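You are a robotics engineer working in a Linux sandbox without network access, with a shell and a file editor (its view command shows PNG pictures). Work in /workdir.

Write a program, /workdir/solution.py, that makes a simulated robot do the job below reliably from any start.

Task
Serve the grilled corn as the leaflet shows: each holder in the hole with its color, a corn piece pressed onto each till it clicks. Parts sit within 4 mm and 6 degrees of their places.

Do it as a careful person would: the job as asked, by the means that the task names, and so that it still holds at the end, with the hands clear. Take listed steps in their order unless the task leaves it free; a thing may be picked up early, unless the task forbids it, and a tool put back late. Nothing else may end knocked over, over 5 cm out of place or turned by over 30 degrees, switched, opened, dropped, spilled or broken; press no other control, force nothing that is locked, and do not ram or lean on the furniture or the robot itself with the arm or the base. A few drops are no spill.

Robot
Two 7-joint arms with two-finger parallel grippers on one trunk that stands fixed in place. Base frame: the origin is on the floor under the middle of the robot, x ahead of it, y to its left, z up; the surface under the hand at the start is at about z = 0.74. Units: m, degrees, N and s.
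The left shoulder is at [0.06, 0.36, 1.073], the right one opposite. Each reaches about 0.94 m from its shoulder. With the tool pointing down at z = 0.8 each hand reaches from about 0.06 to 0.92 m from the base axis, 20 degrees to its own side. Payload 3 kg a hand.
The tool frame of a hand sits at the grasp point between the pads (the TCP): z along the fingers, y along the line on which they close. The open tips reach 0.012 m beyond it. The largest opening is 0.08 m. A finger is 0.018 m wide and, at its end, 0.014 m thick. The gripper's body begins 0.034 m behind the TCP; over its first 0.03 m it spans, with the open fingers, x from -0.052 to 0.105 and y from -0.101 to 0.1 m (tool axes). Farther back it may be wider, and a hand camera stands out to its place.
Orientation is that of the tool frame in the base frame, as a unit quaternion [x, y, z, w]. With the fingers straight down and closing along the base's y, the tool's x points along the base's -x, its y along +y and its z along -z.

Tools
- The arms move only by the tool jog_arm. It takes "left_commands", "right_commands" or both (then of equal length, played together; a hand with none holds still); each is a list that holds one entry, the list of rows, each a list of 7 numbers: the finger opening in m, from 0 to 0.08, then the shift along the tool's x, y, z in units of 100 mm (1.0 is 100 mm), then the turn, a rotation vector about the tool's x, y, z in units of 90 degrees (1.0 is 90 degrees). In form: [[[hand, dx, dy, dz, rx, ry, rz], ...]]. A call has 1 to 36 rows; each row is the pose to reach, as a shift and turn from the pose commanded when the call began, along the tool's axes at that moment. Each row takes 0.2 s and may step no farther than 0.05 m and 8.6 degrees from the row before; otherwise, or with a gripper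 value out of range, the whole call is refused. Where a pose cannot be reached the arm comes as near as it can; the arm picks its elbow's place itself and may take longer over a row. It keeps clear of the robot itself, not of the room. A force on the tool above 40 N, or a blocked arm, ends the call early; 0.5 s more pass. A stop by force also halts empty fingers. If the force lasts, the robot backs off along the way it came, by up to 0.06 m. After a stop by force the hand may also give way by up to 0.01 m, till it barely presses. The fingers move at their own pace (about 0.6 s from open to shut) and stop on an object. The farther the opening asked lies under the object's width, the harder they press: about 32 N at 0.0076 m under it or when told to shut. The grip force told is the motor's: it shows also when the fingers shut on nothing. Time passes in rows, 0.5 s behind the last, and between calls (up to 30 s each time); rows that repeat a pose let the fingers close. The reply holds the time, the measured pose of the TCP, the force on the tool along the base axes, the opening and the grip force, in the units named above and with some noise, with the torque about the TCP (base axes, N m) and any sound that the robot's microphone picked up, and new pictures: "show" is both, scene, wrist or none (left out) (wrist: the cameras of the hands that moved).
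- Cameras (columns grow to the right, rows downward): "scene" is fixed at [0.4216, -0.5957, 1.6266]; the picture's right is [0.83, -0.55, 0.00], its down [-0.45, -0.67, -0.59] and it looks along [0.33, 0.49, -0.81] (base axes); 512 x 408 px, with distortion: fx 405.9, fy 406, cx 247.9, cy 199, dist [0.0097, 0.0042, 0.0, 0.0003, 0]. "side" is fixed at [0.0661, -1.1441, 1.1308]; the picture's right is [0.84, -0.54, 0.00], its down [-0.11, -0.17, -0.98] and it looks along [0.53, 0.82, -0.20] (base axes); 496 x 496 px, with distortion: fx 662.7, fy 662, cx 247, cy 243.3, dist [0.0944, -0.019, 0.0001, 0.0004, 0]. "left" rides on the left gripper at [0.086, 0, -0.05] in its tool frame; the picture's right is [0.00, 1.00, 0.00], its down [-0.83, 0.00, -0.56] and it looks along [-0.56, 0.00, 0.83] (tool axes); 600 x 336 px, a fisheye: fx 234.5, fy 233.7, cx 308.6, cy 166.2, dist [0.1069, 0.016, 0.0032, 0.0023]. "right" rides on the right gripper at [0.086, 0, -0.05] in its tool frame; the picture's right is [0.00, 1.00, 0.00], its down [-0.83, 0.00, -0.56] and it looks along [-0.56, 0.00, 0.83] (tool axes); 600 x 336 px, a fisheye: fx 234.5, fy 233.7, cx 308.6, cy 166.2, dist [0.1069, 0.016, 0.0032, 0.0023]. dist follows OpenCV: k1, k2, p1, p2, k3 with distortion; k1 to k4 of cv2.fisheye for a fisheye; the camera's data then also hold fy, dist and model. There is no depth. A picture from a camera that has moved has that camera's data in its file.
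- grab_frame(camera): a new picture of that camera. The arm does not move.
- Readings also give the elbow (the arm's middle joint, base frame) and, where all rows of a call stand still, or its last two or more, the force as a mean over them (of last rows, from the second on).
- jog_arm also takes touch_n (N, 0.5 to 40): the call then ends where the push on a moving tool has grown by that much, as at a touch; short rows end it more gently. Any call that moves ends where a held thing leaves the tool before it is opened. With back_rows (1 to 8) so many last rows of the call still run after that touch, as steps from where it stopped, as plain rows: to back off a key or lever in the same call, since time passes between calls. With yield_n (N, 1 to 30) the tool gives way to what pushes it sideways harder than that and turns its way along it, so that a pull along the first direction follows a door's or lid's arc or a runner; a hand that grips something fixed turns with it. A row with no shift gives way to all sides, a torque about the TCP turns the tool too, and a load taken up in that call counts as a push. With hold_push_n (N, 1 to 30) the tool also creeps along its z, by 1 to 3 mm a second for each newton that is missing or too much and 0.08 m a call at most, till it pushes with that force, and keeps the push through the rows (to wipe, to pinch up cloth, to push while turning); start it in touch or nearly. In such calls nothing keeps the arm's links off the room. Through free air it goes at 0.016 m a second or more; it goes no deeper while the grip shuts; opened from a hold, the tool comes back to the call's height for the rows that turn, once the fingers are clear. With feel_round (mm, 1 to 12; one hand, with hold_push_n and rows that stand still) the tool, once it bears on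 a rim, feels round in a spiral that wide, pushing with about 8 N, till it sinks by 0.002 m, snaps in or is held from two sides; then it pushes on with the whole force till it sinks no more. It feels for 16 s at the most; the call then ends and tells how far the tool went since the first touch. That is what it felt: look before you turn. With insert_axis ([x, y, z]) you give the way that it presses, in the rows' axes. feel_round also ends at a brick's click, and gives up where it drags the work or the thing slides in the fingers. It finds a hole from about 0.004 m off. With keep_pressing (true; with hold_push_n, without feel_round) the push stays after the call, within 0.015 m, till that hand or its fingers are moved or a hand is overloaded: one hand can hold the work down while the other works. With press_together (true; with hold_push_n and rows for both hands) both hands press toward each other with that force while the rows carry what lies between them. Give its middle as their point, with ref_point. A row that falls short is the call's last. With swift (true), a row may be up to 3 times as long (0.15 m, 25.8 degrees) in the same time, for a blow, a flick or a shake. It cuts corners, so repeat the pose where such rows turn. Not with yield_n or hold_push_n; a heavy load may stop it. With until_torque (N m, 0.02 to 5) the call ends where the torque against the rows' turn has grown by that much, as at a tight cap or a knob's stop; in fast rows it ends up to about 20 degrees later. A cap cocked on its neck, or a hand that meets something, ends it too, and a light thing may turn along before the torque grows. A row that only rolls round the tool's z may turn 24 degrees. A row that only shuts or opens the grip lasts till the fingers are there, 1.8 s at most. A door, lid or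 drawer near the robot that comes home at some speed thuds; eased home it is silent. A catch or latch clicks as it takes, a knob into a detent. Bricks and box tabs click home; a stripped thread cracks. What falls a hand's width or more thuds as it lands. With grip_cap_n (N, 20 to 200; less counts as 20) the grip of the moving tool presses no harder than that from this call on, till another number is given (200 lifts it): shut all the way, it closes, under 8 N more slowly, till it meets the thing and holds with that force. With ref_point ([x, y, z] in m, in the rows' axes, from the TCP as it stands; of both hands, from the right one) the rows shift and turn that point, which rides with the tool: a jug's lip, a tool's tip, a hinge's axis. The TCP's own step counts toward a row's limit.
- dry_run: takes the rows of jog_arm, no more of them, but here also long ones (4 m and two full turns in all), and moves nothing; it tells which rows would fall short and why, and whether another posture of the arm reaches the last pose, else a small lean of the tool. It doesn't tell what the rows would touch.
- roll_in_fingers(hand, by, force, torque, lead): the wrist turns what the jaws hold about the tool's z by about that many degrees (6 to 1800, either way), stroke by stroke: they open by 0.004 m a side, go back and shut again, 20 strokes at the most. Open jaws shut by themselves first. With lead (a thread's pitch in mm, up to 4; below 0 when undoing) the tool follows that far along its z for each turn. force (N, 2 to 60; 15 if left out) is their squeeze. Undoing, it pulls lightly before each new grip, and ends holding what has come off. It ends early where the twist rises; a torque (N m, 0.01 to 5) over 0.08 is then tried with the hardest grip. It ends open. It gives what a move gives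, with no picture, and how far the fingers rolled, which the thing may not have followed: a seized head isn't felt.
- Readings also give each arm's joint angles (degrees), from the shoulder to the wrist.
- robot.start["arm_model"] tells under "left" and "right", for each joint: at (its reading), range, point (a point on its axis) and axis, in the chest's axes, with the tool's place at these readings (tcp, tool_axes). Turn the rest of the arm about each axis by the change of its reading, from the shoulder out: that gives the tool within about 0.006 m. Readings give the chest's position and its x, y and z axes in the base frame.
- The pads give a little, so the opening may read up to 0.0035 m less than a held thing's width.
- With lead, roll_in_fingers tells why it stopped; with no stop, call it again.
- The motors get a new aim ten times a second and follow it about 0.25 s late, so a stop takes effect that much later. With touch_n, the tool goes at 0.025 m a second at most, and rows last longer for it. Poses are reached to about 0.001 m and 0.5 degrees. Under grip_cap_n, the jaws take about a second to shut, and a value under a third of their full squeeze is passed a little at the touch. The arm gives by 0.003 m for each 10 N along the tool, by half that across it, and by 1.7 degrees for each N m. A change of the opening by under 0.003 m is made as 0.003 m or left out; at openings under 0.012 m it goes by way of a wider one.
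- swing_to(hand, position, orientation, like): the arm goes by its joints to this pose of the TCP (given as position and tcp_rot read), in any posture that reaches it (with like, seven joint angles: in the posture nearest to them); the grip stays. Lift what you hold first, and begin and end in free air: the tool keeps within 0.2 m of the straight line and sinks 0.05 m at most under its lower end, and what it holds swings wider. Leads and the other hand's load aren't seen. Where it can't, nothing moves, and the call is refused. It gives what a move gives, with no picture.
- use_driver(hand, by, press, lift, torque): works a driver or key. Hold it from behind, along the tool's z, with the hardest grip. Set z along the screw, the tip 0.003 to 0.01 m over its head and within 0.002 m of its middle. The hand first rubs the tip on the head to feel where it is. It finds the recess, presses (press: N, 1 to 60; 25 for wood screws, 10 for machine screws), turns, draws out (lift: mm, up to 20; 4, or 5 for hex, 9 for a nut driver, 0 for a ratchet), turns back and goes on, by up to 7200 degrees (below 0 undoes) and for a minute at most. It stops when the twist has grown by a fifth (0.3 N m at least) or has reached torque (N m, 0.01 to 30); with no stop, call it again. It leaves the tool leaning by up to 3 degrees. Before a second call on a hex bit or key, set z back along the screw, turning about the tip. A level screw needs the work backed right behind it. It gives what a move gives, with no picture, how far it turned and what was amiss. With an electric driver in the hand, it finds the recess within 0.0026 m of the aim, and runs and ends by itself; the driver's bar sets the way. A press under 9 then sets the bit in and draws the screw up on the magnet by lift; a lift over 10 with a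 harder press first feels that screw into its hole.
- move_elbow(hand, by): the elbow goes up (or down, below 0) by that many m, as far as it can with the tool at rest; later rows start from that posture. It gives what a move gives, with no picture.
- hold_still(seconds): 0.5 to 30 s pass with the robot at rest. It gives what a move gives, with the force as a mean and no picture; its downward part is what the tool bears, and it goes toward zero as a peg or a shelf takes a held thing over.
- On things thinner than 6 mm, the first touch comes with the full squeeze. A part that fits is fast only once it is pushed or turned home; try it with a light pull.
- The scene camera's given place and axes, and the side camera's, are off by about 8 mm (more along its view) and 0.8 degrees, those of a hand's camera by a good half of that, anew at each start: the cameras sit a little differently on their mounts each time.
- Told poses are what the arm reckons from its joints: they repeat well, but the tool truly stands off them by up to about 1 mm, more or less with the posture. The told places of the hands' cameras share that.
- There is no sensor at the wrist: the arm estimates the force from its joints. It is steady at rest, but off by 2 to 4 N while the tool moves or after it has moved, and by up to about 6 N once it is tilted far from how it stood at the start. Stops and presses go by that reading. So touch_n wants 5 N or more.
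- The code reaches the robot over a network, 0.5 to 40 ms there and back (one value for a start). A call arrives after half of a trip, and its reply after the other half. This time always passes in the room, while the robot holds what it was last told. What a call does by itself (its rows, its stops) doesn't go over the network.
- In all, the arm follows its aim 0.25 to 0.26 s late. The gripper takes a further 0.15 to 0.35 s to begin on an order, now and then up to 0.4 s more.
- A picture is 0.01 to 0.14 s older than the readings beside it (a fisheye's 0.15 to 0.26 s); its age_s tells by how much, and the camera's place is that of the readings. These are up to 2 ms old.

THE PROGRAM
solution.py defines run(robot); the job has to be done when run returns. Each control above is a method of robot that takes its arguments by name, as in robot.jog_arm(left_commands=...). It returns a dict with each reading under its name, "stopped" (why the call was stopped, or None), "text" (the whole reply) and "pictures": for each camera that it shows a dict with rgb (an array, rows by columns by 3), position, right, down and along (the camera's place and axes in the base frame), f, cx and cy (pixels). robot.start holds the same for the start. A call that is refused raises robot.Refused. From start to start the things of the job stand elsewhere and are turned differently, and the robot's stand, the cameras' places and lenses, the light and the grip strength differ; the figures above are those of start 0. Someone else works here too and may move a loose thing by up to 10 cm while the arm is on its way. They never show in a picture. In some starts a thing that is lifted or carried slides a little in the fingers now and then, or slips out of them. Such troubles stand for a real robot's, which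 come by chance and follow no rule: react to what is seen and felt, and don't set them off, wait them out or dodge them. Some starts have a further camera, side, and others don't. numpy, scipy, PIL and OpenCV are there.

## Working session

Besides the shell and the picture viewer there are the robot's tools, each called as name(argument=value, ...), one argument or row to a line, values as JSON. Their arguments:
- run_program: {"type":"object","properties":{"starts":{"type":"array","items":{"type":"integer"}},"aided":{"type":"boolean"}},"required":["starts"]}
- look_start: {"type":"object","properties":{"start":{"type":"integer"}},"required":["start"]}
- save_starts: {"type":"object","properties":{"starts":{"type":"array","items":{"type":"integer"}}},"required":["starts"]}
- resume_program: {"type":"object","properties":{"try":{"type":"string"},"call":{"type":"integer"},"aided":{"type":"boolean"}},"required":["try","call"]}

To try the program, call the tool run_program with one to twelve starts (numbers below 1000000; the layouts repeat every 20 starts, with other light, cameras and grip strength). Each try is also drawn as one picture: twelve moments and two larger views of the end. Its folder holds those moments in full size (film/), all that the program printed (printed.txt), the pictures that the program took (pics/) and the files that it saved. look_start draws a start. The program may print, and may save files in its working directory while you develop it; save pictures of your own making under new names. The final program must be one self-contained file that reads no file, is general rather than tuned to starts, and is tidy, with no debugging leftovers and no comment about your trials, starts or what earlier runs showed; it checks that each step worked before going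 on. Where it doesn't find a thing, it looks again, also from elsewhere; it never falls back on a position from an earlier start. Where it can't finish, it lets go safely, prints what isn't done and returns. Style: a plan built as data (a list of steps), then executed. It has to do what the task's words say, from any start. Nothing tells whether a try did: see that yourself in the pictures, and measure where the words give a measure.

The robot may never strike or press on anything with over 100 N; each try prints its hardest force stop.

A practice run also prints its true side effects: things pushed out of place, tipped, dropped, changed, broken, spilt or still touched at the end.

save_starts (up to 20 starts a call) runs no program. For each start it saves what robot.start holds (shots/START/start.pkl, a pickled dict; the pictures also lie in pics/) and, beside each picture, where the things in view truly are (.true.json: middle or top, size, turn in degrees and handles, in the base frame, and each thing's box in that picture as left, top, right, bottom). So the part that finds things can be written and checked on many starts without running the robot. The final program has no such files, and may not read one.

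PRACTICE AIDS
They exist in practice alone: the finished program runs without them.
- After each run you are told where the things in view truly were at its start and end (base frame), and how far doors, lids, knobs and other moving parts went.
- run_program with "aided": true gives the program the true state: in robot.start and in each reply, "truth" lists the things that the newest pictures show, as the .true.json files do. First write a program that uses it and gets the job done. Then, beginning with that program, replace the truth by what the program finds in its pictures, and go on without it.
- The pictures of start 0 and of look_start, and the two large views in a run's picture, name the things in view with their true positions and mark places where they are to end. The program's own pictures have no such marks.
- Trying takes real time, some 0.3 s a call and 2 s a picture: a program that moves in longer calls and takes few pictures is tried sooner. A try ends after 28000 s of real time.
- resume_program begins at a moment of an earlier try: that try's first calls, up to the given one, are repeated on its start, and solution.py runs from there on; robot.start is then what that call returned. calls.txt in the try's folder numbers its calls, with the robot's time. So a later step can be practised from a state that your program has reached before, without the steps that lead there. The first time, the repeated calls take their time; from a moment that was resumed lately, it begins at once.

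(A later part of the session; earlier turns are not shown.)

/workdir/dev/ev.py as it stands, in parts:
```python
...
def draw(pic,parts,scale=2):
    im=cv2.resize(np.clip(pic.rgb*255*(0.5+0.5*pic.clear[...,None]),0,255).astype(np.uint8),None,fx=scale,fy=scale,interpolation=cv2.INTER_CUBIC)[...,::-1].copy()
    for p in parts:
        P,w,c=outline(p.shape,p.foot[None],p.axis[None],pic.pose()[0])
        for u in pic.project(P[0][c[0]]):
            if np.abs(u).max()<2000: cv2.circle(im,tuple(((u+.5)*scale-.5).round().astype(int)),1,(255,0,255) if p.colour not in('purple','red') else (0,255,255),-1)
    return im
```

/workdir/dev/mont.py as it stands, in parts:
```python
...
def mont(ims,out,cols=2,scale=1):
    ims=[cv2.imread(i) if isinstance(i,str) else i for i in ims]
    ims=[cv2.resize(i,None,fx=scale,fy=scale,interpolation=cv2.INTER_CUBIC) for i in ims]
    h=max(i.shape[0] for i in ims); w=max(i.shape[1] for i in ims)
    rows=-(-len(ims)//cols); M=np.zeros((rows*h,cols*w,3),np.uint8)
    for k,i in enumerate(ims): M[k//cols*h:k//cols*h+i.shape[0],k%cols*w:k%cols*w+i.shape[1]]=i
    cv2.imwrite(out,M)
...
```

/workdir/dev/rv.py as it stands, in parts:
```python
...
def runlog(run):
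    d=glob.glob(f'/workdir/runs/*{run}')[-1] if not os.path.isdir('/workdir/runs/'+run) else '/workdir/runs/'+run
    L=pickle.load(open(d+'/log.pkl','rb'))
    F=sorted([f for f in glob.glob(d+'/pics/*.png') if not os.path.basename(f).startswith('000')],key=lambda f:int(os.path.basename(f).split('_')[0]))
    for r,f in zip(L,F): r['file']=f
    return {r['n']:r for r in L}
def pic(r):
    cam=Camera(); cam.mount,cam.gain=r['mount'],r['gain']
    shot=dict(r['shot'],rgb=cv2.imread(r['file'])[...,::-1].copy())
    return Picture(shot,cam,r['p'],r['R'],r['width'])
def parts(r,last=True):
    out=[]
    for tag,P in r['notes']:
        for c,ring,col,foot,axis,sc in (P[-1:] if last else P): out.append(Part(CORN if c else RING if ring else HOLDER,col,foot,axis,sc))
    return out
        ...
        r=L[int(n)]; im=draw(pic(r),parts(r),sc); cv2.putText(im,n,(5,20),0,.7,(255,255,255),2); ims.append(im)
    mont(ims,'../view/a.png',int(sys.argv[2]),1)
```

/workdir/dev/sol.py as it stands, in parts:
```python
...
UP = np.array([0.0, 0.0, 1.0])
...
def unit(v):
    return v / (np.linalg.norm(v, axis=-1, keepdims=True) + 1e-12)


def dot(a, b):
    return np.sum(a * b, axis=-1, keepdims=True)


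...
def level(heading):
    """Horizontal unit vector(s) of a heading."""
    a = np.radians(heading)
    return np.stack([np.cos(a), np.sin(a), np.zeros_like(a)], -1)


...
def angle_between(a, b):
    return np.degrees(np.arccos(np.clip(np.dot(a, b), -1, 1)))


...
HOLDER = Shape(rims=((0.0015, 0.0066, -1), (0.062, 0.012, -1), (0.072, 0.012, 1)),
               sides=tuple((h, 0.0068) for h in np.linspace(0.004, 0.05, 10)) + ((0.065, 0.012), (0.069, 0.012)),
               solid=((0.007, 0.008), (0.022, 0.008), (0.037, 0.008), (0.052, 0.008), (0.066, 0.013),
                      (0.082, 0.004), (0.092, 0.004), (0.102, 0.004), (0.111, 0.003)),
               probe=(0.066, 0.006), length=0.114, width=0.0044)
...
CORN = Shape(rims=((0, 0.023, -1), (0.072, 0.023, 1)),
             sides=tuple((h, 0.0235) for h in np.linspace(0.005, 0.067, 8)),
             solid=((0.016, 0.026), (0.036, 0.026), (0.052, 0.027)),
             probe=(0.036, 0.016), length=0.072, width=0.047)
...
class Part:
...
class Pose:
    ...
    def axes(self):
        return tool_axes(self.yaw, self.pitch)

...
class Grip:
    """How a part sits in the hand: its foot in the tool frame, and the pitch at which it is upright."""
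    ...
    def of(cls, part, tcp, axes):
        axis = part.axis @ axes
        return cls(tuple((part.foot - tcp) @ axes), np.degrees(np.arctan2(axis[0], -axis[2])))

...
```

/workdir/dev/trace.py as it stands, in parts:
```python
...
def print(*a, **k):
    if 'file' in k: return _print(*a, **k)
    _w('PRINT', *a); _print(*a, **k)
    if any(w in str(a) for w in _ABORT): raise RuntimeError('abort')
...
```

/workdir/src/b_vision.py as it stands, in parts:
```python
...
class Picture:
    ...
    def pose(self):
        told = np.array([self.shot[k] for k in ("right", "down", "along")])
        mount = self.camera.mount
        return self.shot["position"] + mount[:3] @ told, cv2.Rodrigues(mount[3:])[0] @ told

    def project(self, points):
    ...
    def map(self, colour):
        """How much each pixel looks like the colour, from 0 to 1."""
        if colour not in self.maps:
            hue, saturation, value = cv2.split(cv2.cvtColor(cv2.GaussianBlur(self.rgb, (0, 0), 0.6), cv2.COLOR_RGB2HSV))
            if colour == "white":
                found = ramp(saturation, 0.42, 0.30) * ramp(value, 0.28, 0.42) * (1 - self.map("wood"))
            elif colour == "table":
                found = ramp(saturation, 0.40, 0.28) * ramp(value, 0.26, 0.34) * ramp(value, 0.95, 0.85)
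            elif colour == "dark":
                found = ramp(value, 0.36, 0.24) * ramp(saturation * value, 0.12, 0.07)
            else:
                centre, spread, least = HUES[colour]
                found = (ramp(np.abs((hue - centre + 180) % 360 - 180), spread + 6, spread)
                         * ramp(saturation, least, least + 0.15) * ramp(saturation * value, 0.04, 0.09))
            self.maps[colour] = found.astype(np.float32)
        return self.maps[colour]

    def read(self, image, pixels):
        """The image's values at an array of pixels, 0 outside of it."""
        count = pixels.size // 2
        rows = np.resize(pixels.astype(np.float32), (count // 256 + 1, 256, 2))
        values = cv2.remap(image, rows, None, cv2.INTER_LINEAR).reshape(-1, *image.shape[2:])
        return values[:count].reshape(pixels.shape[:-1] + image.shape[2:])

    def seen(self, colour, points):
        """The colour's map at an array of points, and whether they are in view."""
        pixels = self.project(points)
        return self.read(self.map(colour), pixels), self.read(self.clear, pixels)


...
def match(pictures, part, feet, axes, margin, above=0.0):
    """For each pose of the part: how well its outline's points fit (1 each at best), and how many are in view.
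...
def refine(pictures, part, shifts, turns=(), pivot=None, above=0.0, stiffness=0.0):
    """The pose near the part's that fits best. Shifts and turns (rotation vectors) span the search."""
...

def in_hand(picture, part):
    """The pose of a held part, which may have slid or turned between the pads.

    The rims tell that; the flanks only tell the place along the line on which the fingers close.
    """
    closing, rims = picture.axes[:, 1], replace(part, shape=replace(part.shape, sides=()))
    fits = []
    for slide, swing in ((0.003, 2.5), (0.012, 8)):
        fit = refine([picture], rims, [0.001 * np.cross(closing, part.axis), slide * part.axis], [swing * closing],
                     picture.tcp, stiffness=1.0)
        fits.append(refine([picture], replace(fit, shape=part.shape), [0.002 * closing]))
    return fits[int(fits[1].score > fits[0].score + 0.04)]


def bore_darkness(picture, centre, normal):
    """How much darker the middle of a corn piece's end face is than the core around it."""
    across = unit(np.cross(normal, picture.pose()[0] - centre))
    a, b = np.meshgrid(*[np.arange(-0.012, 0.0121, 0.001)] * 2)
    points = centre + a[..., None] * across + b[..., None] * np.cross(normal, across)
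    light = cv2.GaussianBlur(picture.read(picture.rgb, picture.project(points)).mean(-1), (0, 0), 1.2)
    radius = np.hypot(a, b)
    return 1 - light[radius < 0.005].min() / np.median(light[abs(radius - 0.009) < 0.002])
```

View /workdir/view/a.png

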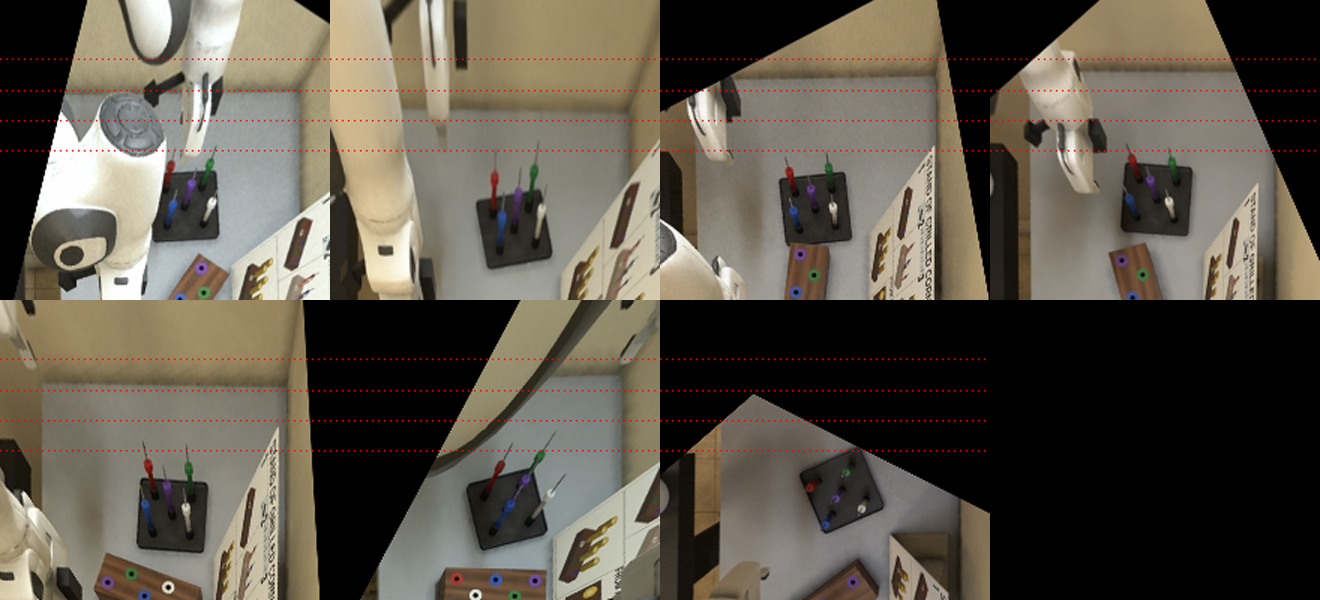

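```bash
cd /workdir; grep -n -E "TRANSFER|PRINT|ends|top|touch|press|insert|feel|!!" runs/011_start18/trace.txt | cut -d: -f2- | cut -c1-120; n=$(grep -n -m1 'missed' runs/011_start18/trace.txt | cut -d: -f1); sed -n "$((n-7)),$((n+7))p" runs/011_start18/trace.txt | cut -c1-170
```

```text
   67 #37 TRANSFER left green lean 0 pick yaw 9 pitch 0 -> green [735.9  35.6 812.1] 
  118 #56   insert [ 0.6 -0.1 -1.1] [2.6, 1.1, 0.9] ()
  121 #59 TRANSFER left purple lean 0 pick yaw 2 pitch 0 -> purple [753.9 111.5 812.1] 
  145 #75   insert [-0.1 -0.6 -0.5] [-1.4, 1.7, -0.1] ()
  149 #78 TRANSFER left white lean 0 pick yaw -0 pitch 0 -> white [639.9 -36.4 812.1] 
  172 #94   insert [ 0.1 -0.1 -0.2] [-0.1, 0.3, -0.8] ()
  175 #97 PRINT deliver: the part is not seen at its place
  220 #118 TRANSFER left blue lean 0 pick yaw -5 pitch 0 -> blue [658.1  39.5 812.1] 
  244 #135   insert [ 0.8 -0.6 -0.6] [0.4, 0.0, 0.5] ()
  248 #138 TRANSFER left red lean 0 pick yaw 6 pitch 0 -> red [561.9 -32.3 812.1] 
  273 #154   insert [ 0.1 -0.8 -0. ] [1.0, 0.3, 0.0] ()
  276 #157 TRANSFER right corn lean -20 pick yaw -62 pitch -20 -> purple [754.2 111.3 865.1] 
  287 #161   top -0.04
  305 #171   touch [ 0.2  1.4 -2. ] [0.4, -0.2, 1.4] ()
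  307 #172   press [ 0.8  1.2 -3.2] [-1.3, -0.5, 20.7] (1,)
  312 #176 TRANSFER left corn lean -8 pick yaw -44 pitch -8 -> green [736.1  35.3 865.1] 
  328 #182   top 0.01
  344 #193   touch [ 0.7 -0.4 31.1] [-0.5, 1.4, 1.4] ()
  344 #193 PRINT deliver: the corn piece missed the spike
  366 #205   touch [ 1.  -1.  10.8] [2.1, 1.7, -2.5] ()
  368 #206   press [ 1.6 -1.7 -8.3] [-2.6, 0.4, 21.3] (1,)
  373 #210 TRANSFER right corn lean 0 pick yaw 8 pitch 0 -> blue [658.5  40.2 865.1] 
  383 #213   top -0.08
  400 #224   touch [0.7 0.3 0.4] [1.7, 0.1, 0.7] ()
  402 #225   press [ 1.2  0.9 -1.2] [1.9, -1.3, 19.6] (1,)
  407 #229 TRANSFER right corn lean 0 pick yaw 3 pitch 0 -> white [640.3 -35.7 865.1] 
  414 #233   top -0.11
  432 #244   touch [ 0.6 -0.4  0.8] [0.4, 0.2, 2.0] ()
  434 #245   press [ 0.9  1.3 -0.7] [-1.4, -1.8, 21.4] (1,)
  444 #252   ends 1 -0.06
  444 #252 TRANSFER right corn lean 65 pick yaw 81 pitch -25 -> None [ 540. -240.  776.] 
  455 #260 TRANSFER right corn lean 65 pick yaw 82 pitch -25 -> None [ 540. -240.  776.] 
  465 #268 TRANSFER right corn lean 65 pick yaw 81 pitch -25 -> None [ 540. -240.  776.] 
  476 #275 TRANSFER right corn lean 65 pick yaw 82 pitch -25 -> None [ 540. -240.  776.] 
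  500 #290 TRANSFER right corn lean 0 pick yaw 14 pitch 0 -> red [562.3 -31.5 865.1] 
  505 #293   top -0.13
  522 #304   touch [0.3 0.4 0.6] [0.6, -0.1, 1.2] ()
  524 #305   press [ 0.8  1.1 -1.3] [-0.3, -2.2, 20.4] (1,)
  533 #311 PRINT The corn is served.
  312 #176 TRANSFER left corn lean -8 pick yaw -44 pitch -8 -> green [736.1  35.3 865.1] 
  328 #182   sight corn@[ 636.  -202.8  778. ] sc 0.67 err [-2.   2.2 -2. ] tilt 0/0 shift [-2.2  2.7  0. ]
  328 #182   top 0.01
  332 #185   there corn@[ 638.4 -205.5  778. ] sc 0.92 err [ 0.4 -0.5 -2. ] tilt 0/0 [ 2.5 -2.7  0. ]
  341 #191   held corn@[735.7  33.2 943.1] sc 0.81 err [ 0.7 -2.8 -8.9] tilt 0/6 dfoot [-5.2 -0.7  7.6] dlean 6.4 w 0.0468 yaw -71
  341 #191   seated green@[736.5  36.2 812.1] sc 0.74 err [0.5 0.2 0.1] tilt 0/0 shift [0.4 0.9 0. ] 0.58
  344 #193   touch [ 0.7 -0.4 31.1] [-0.5, 1.4, 1.4] ()
  344 #193 PRINT deliver: the corn piece missed the spike
  362 #203   held corn@[737.   36.1 951. ] sc 0.78 err [ 1.  -1.9 -8. ] tilt 6/0 dfoot [-0.6 -0.1 -0.9] dlean 0.3 w 0.0468 yaw -56
  362 #203   seated green@[737.1  35.7 812.1] sc 0.73 err [ 1.1 -0.3  0.1] tilt 0/0 shift [ 0.6 -0.3  0. ] 0.58
  366 #205   touch [ 1.  -1.  10.8] [2.1, 1.7, -2.5] ()
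  368 #206   press [ 1.6 -1.7 -8.3] [-2.6, 0.4, 21.3] (1,)
  373 #210   seated corn@[736.   37.2 865.1] sc 1.00 err [-0.   1.2  0.1] tilt 0/0 shift [-0.5  1.2  0. ] 0.00
  373 #210 TRANSFER right corn lean 0 pick yaw 8 pitch 0 -> blue [658.5  40.2 865.1] 
  383 #213   sight corn@[ 708.3 -266.6  778. ] sc 0.90 err [-0.7 -0.6 -2. ] tilt 0/0 shift [-1.2 -0.7  0. ]
```

```bash
cd /workdir/dev; cat > t9.py <<'E'
from rv import *
L=runlog('011_start18'); ims=[]
for n in (185,191,222):
    n=min(L,key=lambda k:abs(k-n)); r=L[n]; P=pic(r); ps=parts(r)[:1]
    im=draw(P,ps,2.2)[100:740,420:940]; cv2.putText(im,str(n),(5,20),0,.7,(255,255,255),2); ims.append(im)
mont(ims,'../view/a.png',3,1)
E
python3 t9.py
```

```text
(no output)
```

View /workdir/view/a.png

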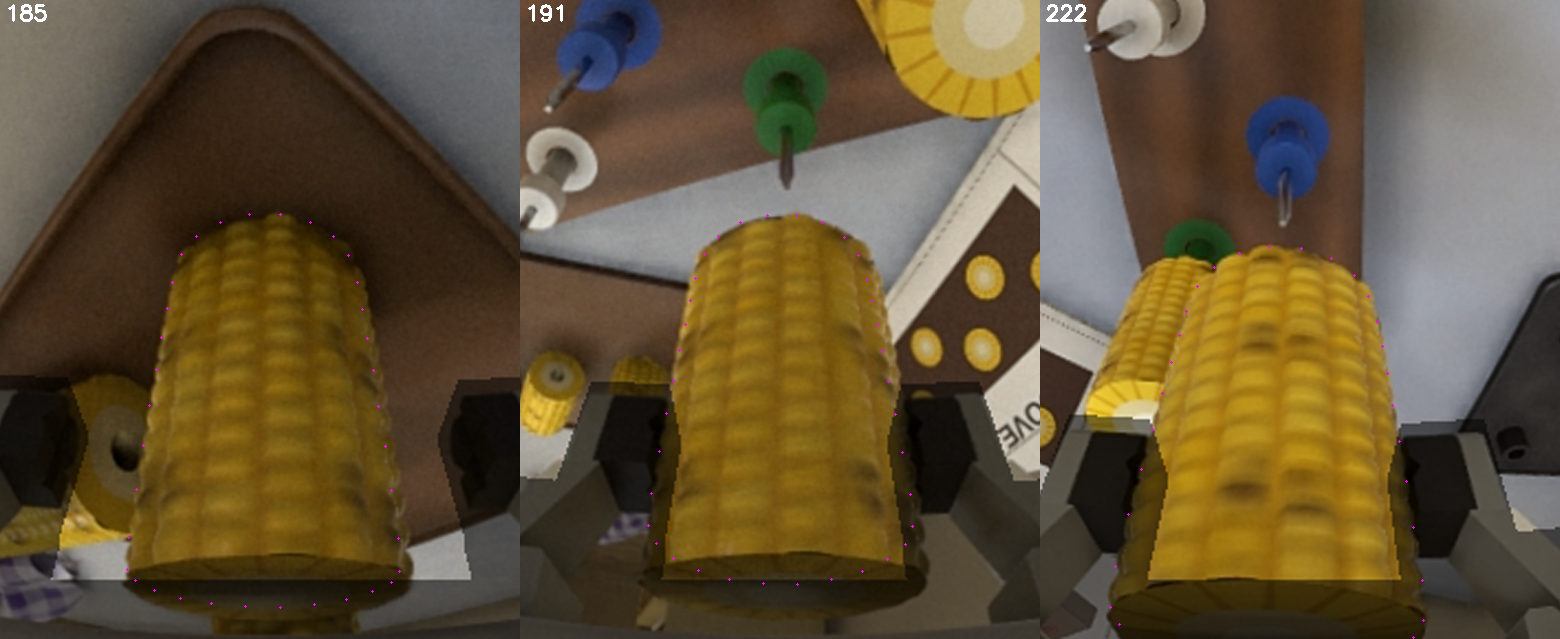

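```bash
cd /workdir; python3 - <<'E'
s=open('src/b_vision.py').read()
a=s.index("def in_hand"); b=s.index("def bore_darkness")
s=s[:a]+'''def holder_in_hand(picture, holder):
    """The pose of a held holder, which may have slid or turned between the pads.

    The rims tell that; the flanks only tell the place along the line on which the fingers close.
    """
    closing, rims = picture.axes[:, 1], replace(holder, shape=replace(HOLDER, sides=()))
    fits = []
    for slide, swing in ((0.003, 2.5), (0.012, 8)):
        fit = refine([picture], rims, [0.001 * np.cross(closing, holder.axis), slide * holder.axis], [swing * closing],
                     picture.tcp, stiffness=1.0)
        fits.append(refine([picture], replace(fit, shape=HOLDER), [0.002 * closing]))
    return fits[int(fits[1].score > fits[0].score + 0.04)]


def corn_in_hand(picture, before, corn):
    """The pose of a held corn piece, from its kernels as the picture before the grip showed them."""
    def pattern(of, points):
        pixels = of.project(of.tcp + points @ of.axes.T)
        values = of.read(of.map("kernels"), pixels)
        return unit(values - values.mean(-1, keepdims=True))

    foot, axis = (corn.foot - before.tcp) @ before.axes, corn.axis @ before.axes
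    eye, closing = (before.pose()[0] - before.tcp) @ before.axes - foot, np.array([0.0, 1.0, 0.0])
    front, across = unit(eye - np.dot(eye, axis) * axis), np.cross(closing, axis)
    height, around = (grid.reshape(-1, 1) for grid in np.meshgrid(np.arange(0.003, 0.07, 0.0016), np.arange(-0.7, 0.71, 0.1)))
    points = foot + height * axis + 0.0225 * (np.cos(around) * front + np.sin(around) * np.cross(axis, front))
    points = points[before.seen("corn", before.tcp + points @ before.axes.T)[1] > 0.9]
    known, ways = pattern(before, points), np.array([axis, closing, across]) / 1000

    def shifted(amounts, what):
        """Amounts: mm along the piece, along the closing line and across, and degrees about that line."""
        rotations = Rotation.from_rotvec(amounts[:, 3:] * closing, degrees=True).as_matrix()
        return what @ rotations.swapaxes(1, 2) + (amounts[:, :3] @ ways)[:, None]

    def misfit(amounts):
        return np.concatenate([pattern(picture, shifted(amounts[None], points))[0] - known, amounts / [300, 300, 20, 300]])

    grid = np.array(list(itertools.product(np.arange(-12, 12.1, 1.2), np.arange(-4.5, 4.6, 1.5), [0], np.arange(-9, 9.1, 1))))
    firsts = grid[np.argsort(-pattern(picture, shifted(grid, points)) @ known)[:8]]
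    best = min((least_squares(misfit, first, diff_step=None, jac=slopes(misfit)) for first in firsts), key=lambda fit: fit.cost)
    ends = shifted(best.x[None], np.array([foot, foot + axis]))[0]
    return replace(corn, foot=picture.tcp + picture.axes @ (ends[0] * [1, 0, 1]), axis=picture.axes @ (ends[1] - ends[0]),
                   score=1 - best.cost)


def slopes(function, step=0.15):
    return lambda x: np.array([function(x + d) - function(x - d) for d in step * np.eye(len(x))]).T / (2 * step)


'''+s[b:]
s=s.replace("diff_step=None, ","")
s=s.replace('''            elif colour == "dark":''','''            elif colour == "kernels":
                found = np.log(value + 0.05) - cv2.GaussianBlur(np.log(value + 0.05), (0, 0), 6)
            elif colour == "dark":''')
open('src/b_vision.py','w').write(s)
E
cd dev; cat > t9.py <<'E'
from rv import *
import re
for run in sys.argv[1:]:
    L=runlog(run); T=open(glob.glob('../runs/*'+run)[-1]+'/trace.txt').read().split('\n'); there=None
    for l in T:
        m=re.match(r' *\d+ #(\d+) +(there|held) corn@\[ *(\S+) +(\S+) +(\S+) *\]( L(\S+))?',l)
        if not m: continue
        r=L[int(m[1])]; mid=np.array([float(m[i]) for i in (3,4,5)])/1000
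        if m[2]=='there':
            ax=level(float(m[7])) if m[7] else UP; there=Part(CORN,'corn',mid-.036*ax,ax); before=pic(r)
        else:
            P=pic(r); t0=time.time(); h=corn_in_hand(P,before,there); g0=Grip.of(there,before.tcp,before.axes); g=Grip.of(h,P.tcp,P.axes)
            t=min([t for t in r['truth'] if 'piece' in t['name']],key=lambda t:np.linalg.norm(h.middle-t['centre']))
            print(m[1],'sc %.2f'%h.score,'d',((np.array(g.foot)-g0.foot)*1000).round(1),'%.1f'%(g.lean-g0.lean),'err',((h.middle-t['centre'])*1000).round(1),t.get('tilt'),'%.0f'%angle_between(h.axis,UP),'%.1fs'%(time.time()-t0))
E
python3 t9.py 010_start16 011_start18
```

```text
137 sc 0.90 d [-0.6 -0.2 -0.6] -0.4 err [ 0.4  1.  -3.1] 0 0 3.9s
156 sc 0.85 d [ 0.  -1.2  1.5] -0.6 err [-0.9 -0.8 -3.7] 0 1 1.4s
177 sc 0.88 d [ 0.2  0.2 -1.2] 0.8 err [-1.2 -0.  -0.3] 0 1 3.0s
198 sc 0.80 d [-0.6 -0.8  1.4] -0.6 err [-0.3  0.  -3.3] 0 1 1.5s
220 sc 0.59 d [-0.2 -0.3  0. ] -0.2 err [-0.3  2.3  1. ] 0 1 3.0s
239 sc 0.81 d [ 0.4  0.5 -1.9] 1.1 err [-2.2  0.7  2. ] 0 1 1.3s
252 sc 0.80 d [ 0.7  0.5 -1.7] 1.0 err [-1.7  0.4  2.2] 0 1 2.7s
169 sc 0.85 d [0.2 0.5 1.1] -0.7 err [ 3.   0.7 -3.3] 0 0 1.2s
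191 sc 0.73 d [-0.4 -0.5  0. ] 1.4 err [ 0.3 -0.1 -1.7] 0 1 3.2s
203 sc 0.85 d [-0.8 -0.5  0. ] 1.0 err [ 0.6 -0.3 -1.6] 6 5 0.8s
222 sc 0.84 d [-0.5 -0.2  1.4] -1.1 err [-1.2 -1.4 -3.1] 0 1 1.2s
242 sc 0.85 d [ 0.3 -1.1  0.7] -0.8 err [-1.5 -1.2 -2.9] 1 1 0.9s
286 sc 0.97 d [ 4.  -8.1 -0.2] -0.5 err [-2.9 -5.7  0.2] 1 9 1.0s
302 sc 0.92 d [-0.6 -0.9  0.1] 0.2 err [-0.2 -0.3  0.1] 0 0 2.6s
```

```bash
cd /workdir; awk '$1>=440 && $1<=500' runs/011_start18/trace.txt | cut -c1-150; cd dev; cat > t10.py <<'E'
from rv import *
L=runlog('011_start18'); ims=[]
for n in [k for k in L if 252<=k<=286][:3]+[k for k in L if 252<=k<=286][-1:]:
    r=L[n]; P=pic(r); ps=parts(r)[-1:]
    im=draw(P,ps,1.5)[:,200:700]; cv2.putText(im,str(n),(5,20),0,.7,(255,255,255),2); ims.append(im)
mont(ims,'../view/a.png',4,.8)
E
python3 t10.py
```

```text
  444 #252   sight corn@[ 632.4 -298.5  765.5] L81 sc 0.90 err [-0.6  1.5 -2.5] tilt 90/90 shift [-10.3   3.5   0. ]
  444 #252   ends 1 -0.06
  444 #252 TRANSFER right corn lean 65 pick yaw 81 pitch -25 -> None [ 540. -240.  776.] 
  448 #255   sight corn@[ 632.6 -298.8  765.5] L-99 sc 0.91 err [-0.4  1.2 -2.5] tilt 90/90 shift [ 0.3 -0.4  0. ]
  453 #258   there corn@[ 636.7 -293.2  765.5] L-113 sc 0.45 err [ 3.7  6.8 -2.5] tilt 90/90 [4.  5.6 0. ]
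  455 #260   sight corn@[ 632.6 -298.7  765.5] L-98 sc 0.90 err [-0.4  1.3 -2.5] tilt 90/90 shift [-0.   0.1  0. ]
  455 #260 TRANSFER right corn lean 65 pick yaw 82 pitch -25 -> None [ 540. -240.  776.] 
  458 #262   sight corn@[ 632.5 -299.   765.5] L-98 sc 0.91 err [-0.5  1.  -2.5] tilt 90/90 shift [-0.1 -0.2  0. ]
  463 #266   there corn@[ 639.1 -296.5  765.5] L-116 sc 0.53 err [ 6.1  3.5 -2.5] tilt 90/90 [6.6 2.5 0. ]
  465 #268   sight corn@[ 632.9 -298.5  765.5] L-99 sc 0.91 err [-0.1  1.5 -2.5] tilt 90/90 shift [0.3 0.5 0. ]
  465 #268 TRANSFER right corn lean 65 pick yaw 81 pitch -25 -> None [ 540. -240.  776.] 
  467 #270   sight corn@[ 632.3 -298.5  765.5] L-98 sc 0.89 err [-0.7  1.5 -2.5] tilt 90/90 shift [-0.6  0.   0. ]
  472 #273   there corn@[ 624.1 -297.6  765.5] L-86 sc 0.84 err [-8.9  2.4 -2.5] tilt 90/90 [-8.2  0.9  0. ]
  476 #275   sight corn@[ 632.5 -298.2  765.5] L-98 sc 0.88 err [-0.5  1.8 -2.5] tilt 90/90 shift [0.1 0.3 0. ]
  476 #275 TRANSFER right corn lean 65 pick yaw 82 pitch -25 -> None [ 540. -240.  776.] 
  478 #277   sight corn@[ 632.9 -298.9  765.5] L-98 sc 0.92 err [-0.1  1.1 -2.5] tilt 90/90 shift [ 0.4 -0.7  0. ]
  483 #280   there corn@[ 631.4 -295.5  765.5] L-89 sc 0.48 err [-1.6  4.5 -2.5] tilt 90/90 [-1.5  3.4  0. ]
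  493 #286   held corn@[ 540.  -239.7  828.1] sc 0.36 err [-2.   0.3 -0.9] tilt 1/1 dfoot [ 1.9 -0.  -0.9] dlean 0.5 w 0.0468 yaw -1
  497 #288   setdown [-0.2 -0.1 -3.1] [1.3, -1.0, 1.7] (True,)
  500 #290 TRANSFER right corn lean 0 pick yaw 14 pitch 0 -> red [562.3 -31.5 865.1] 
```

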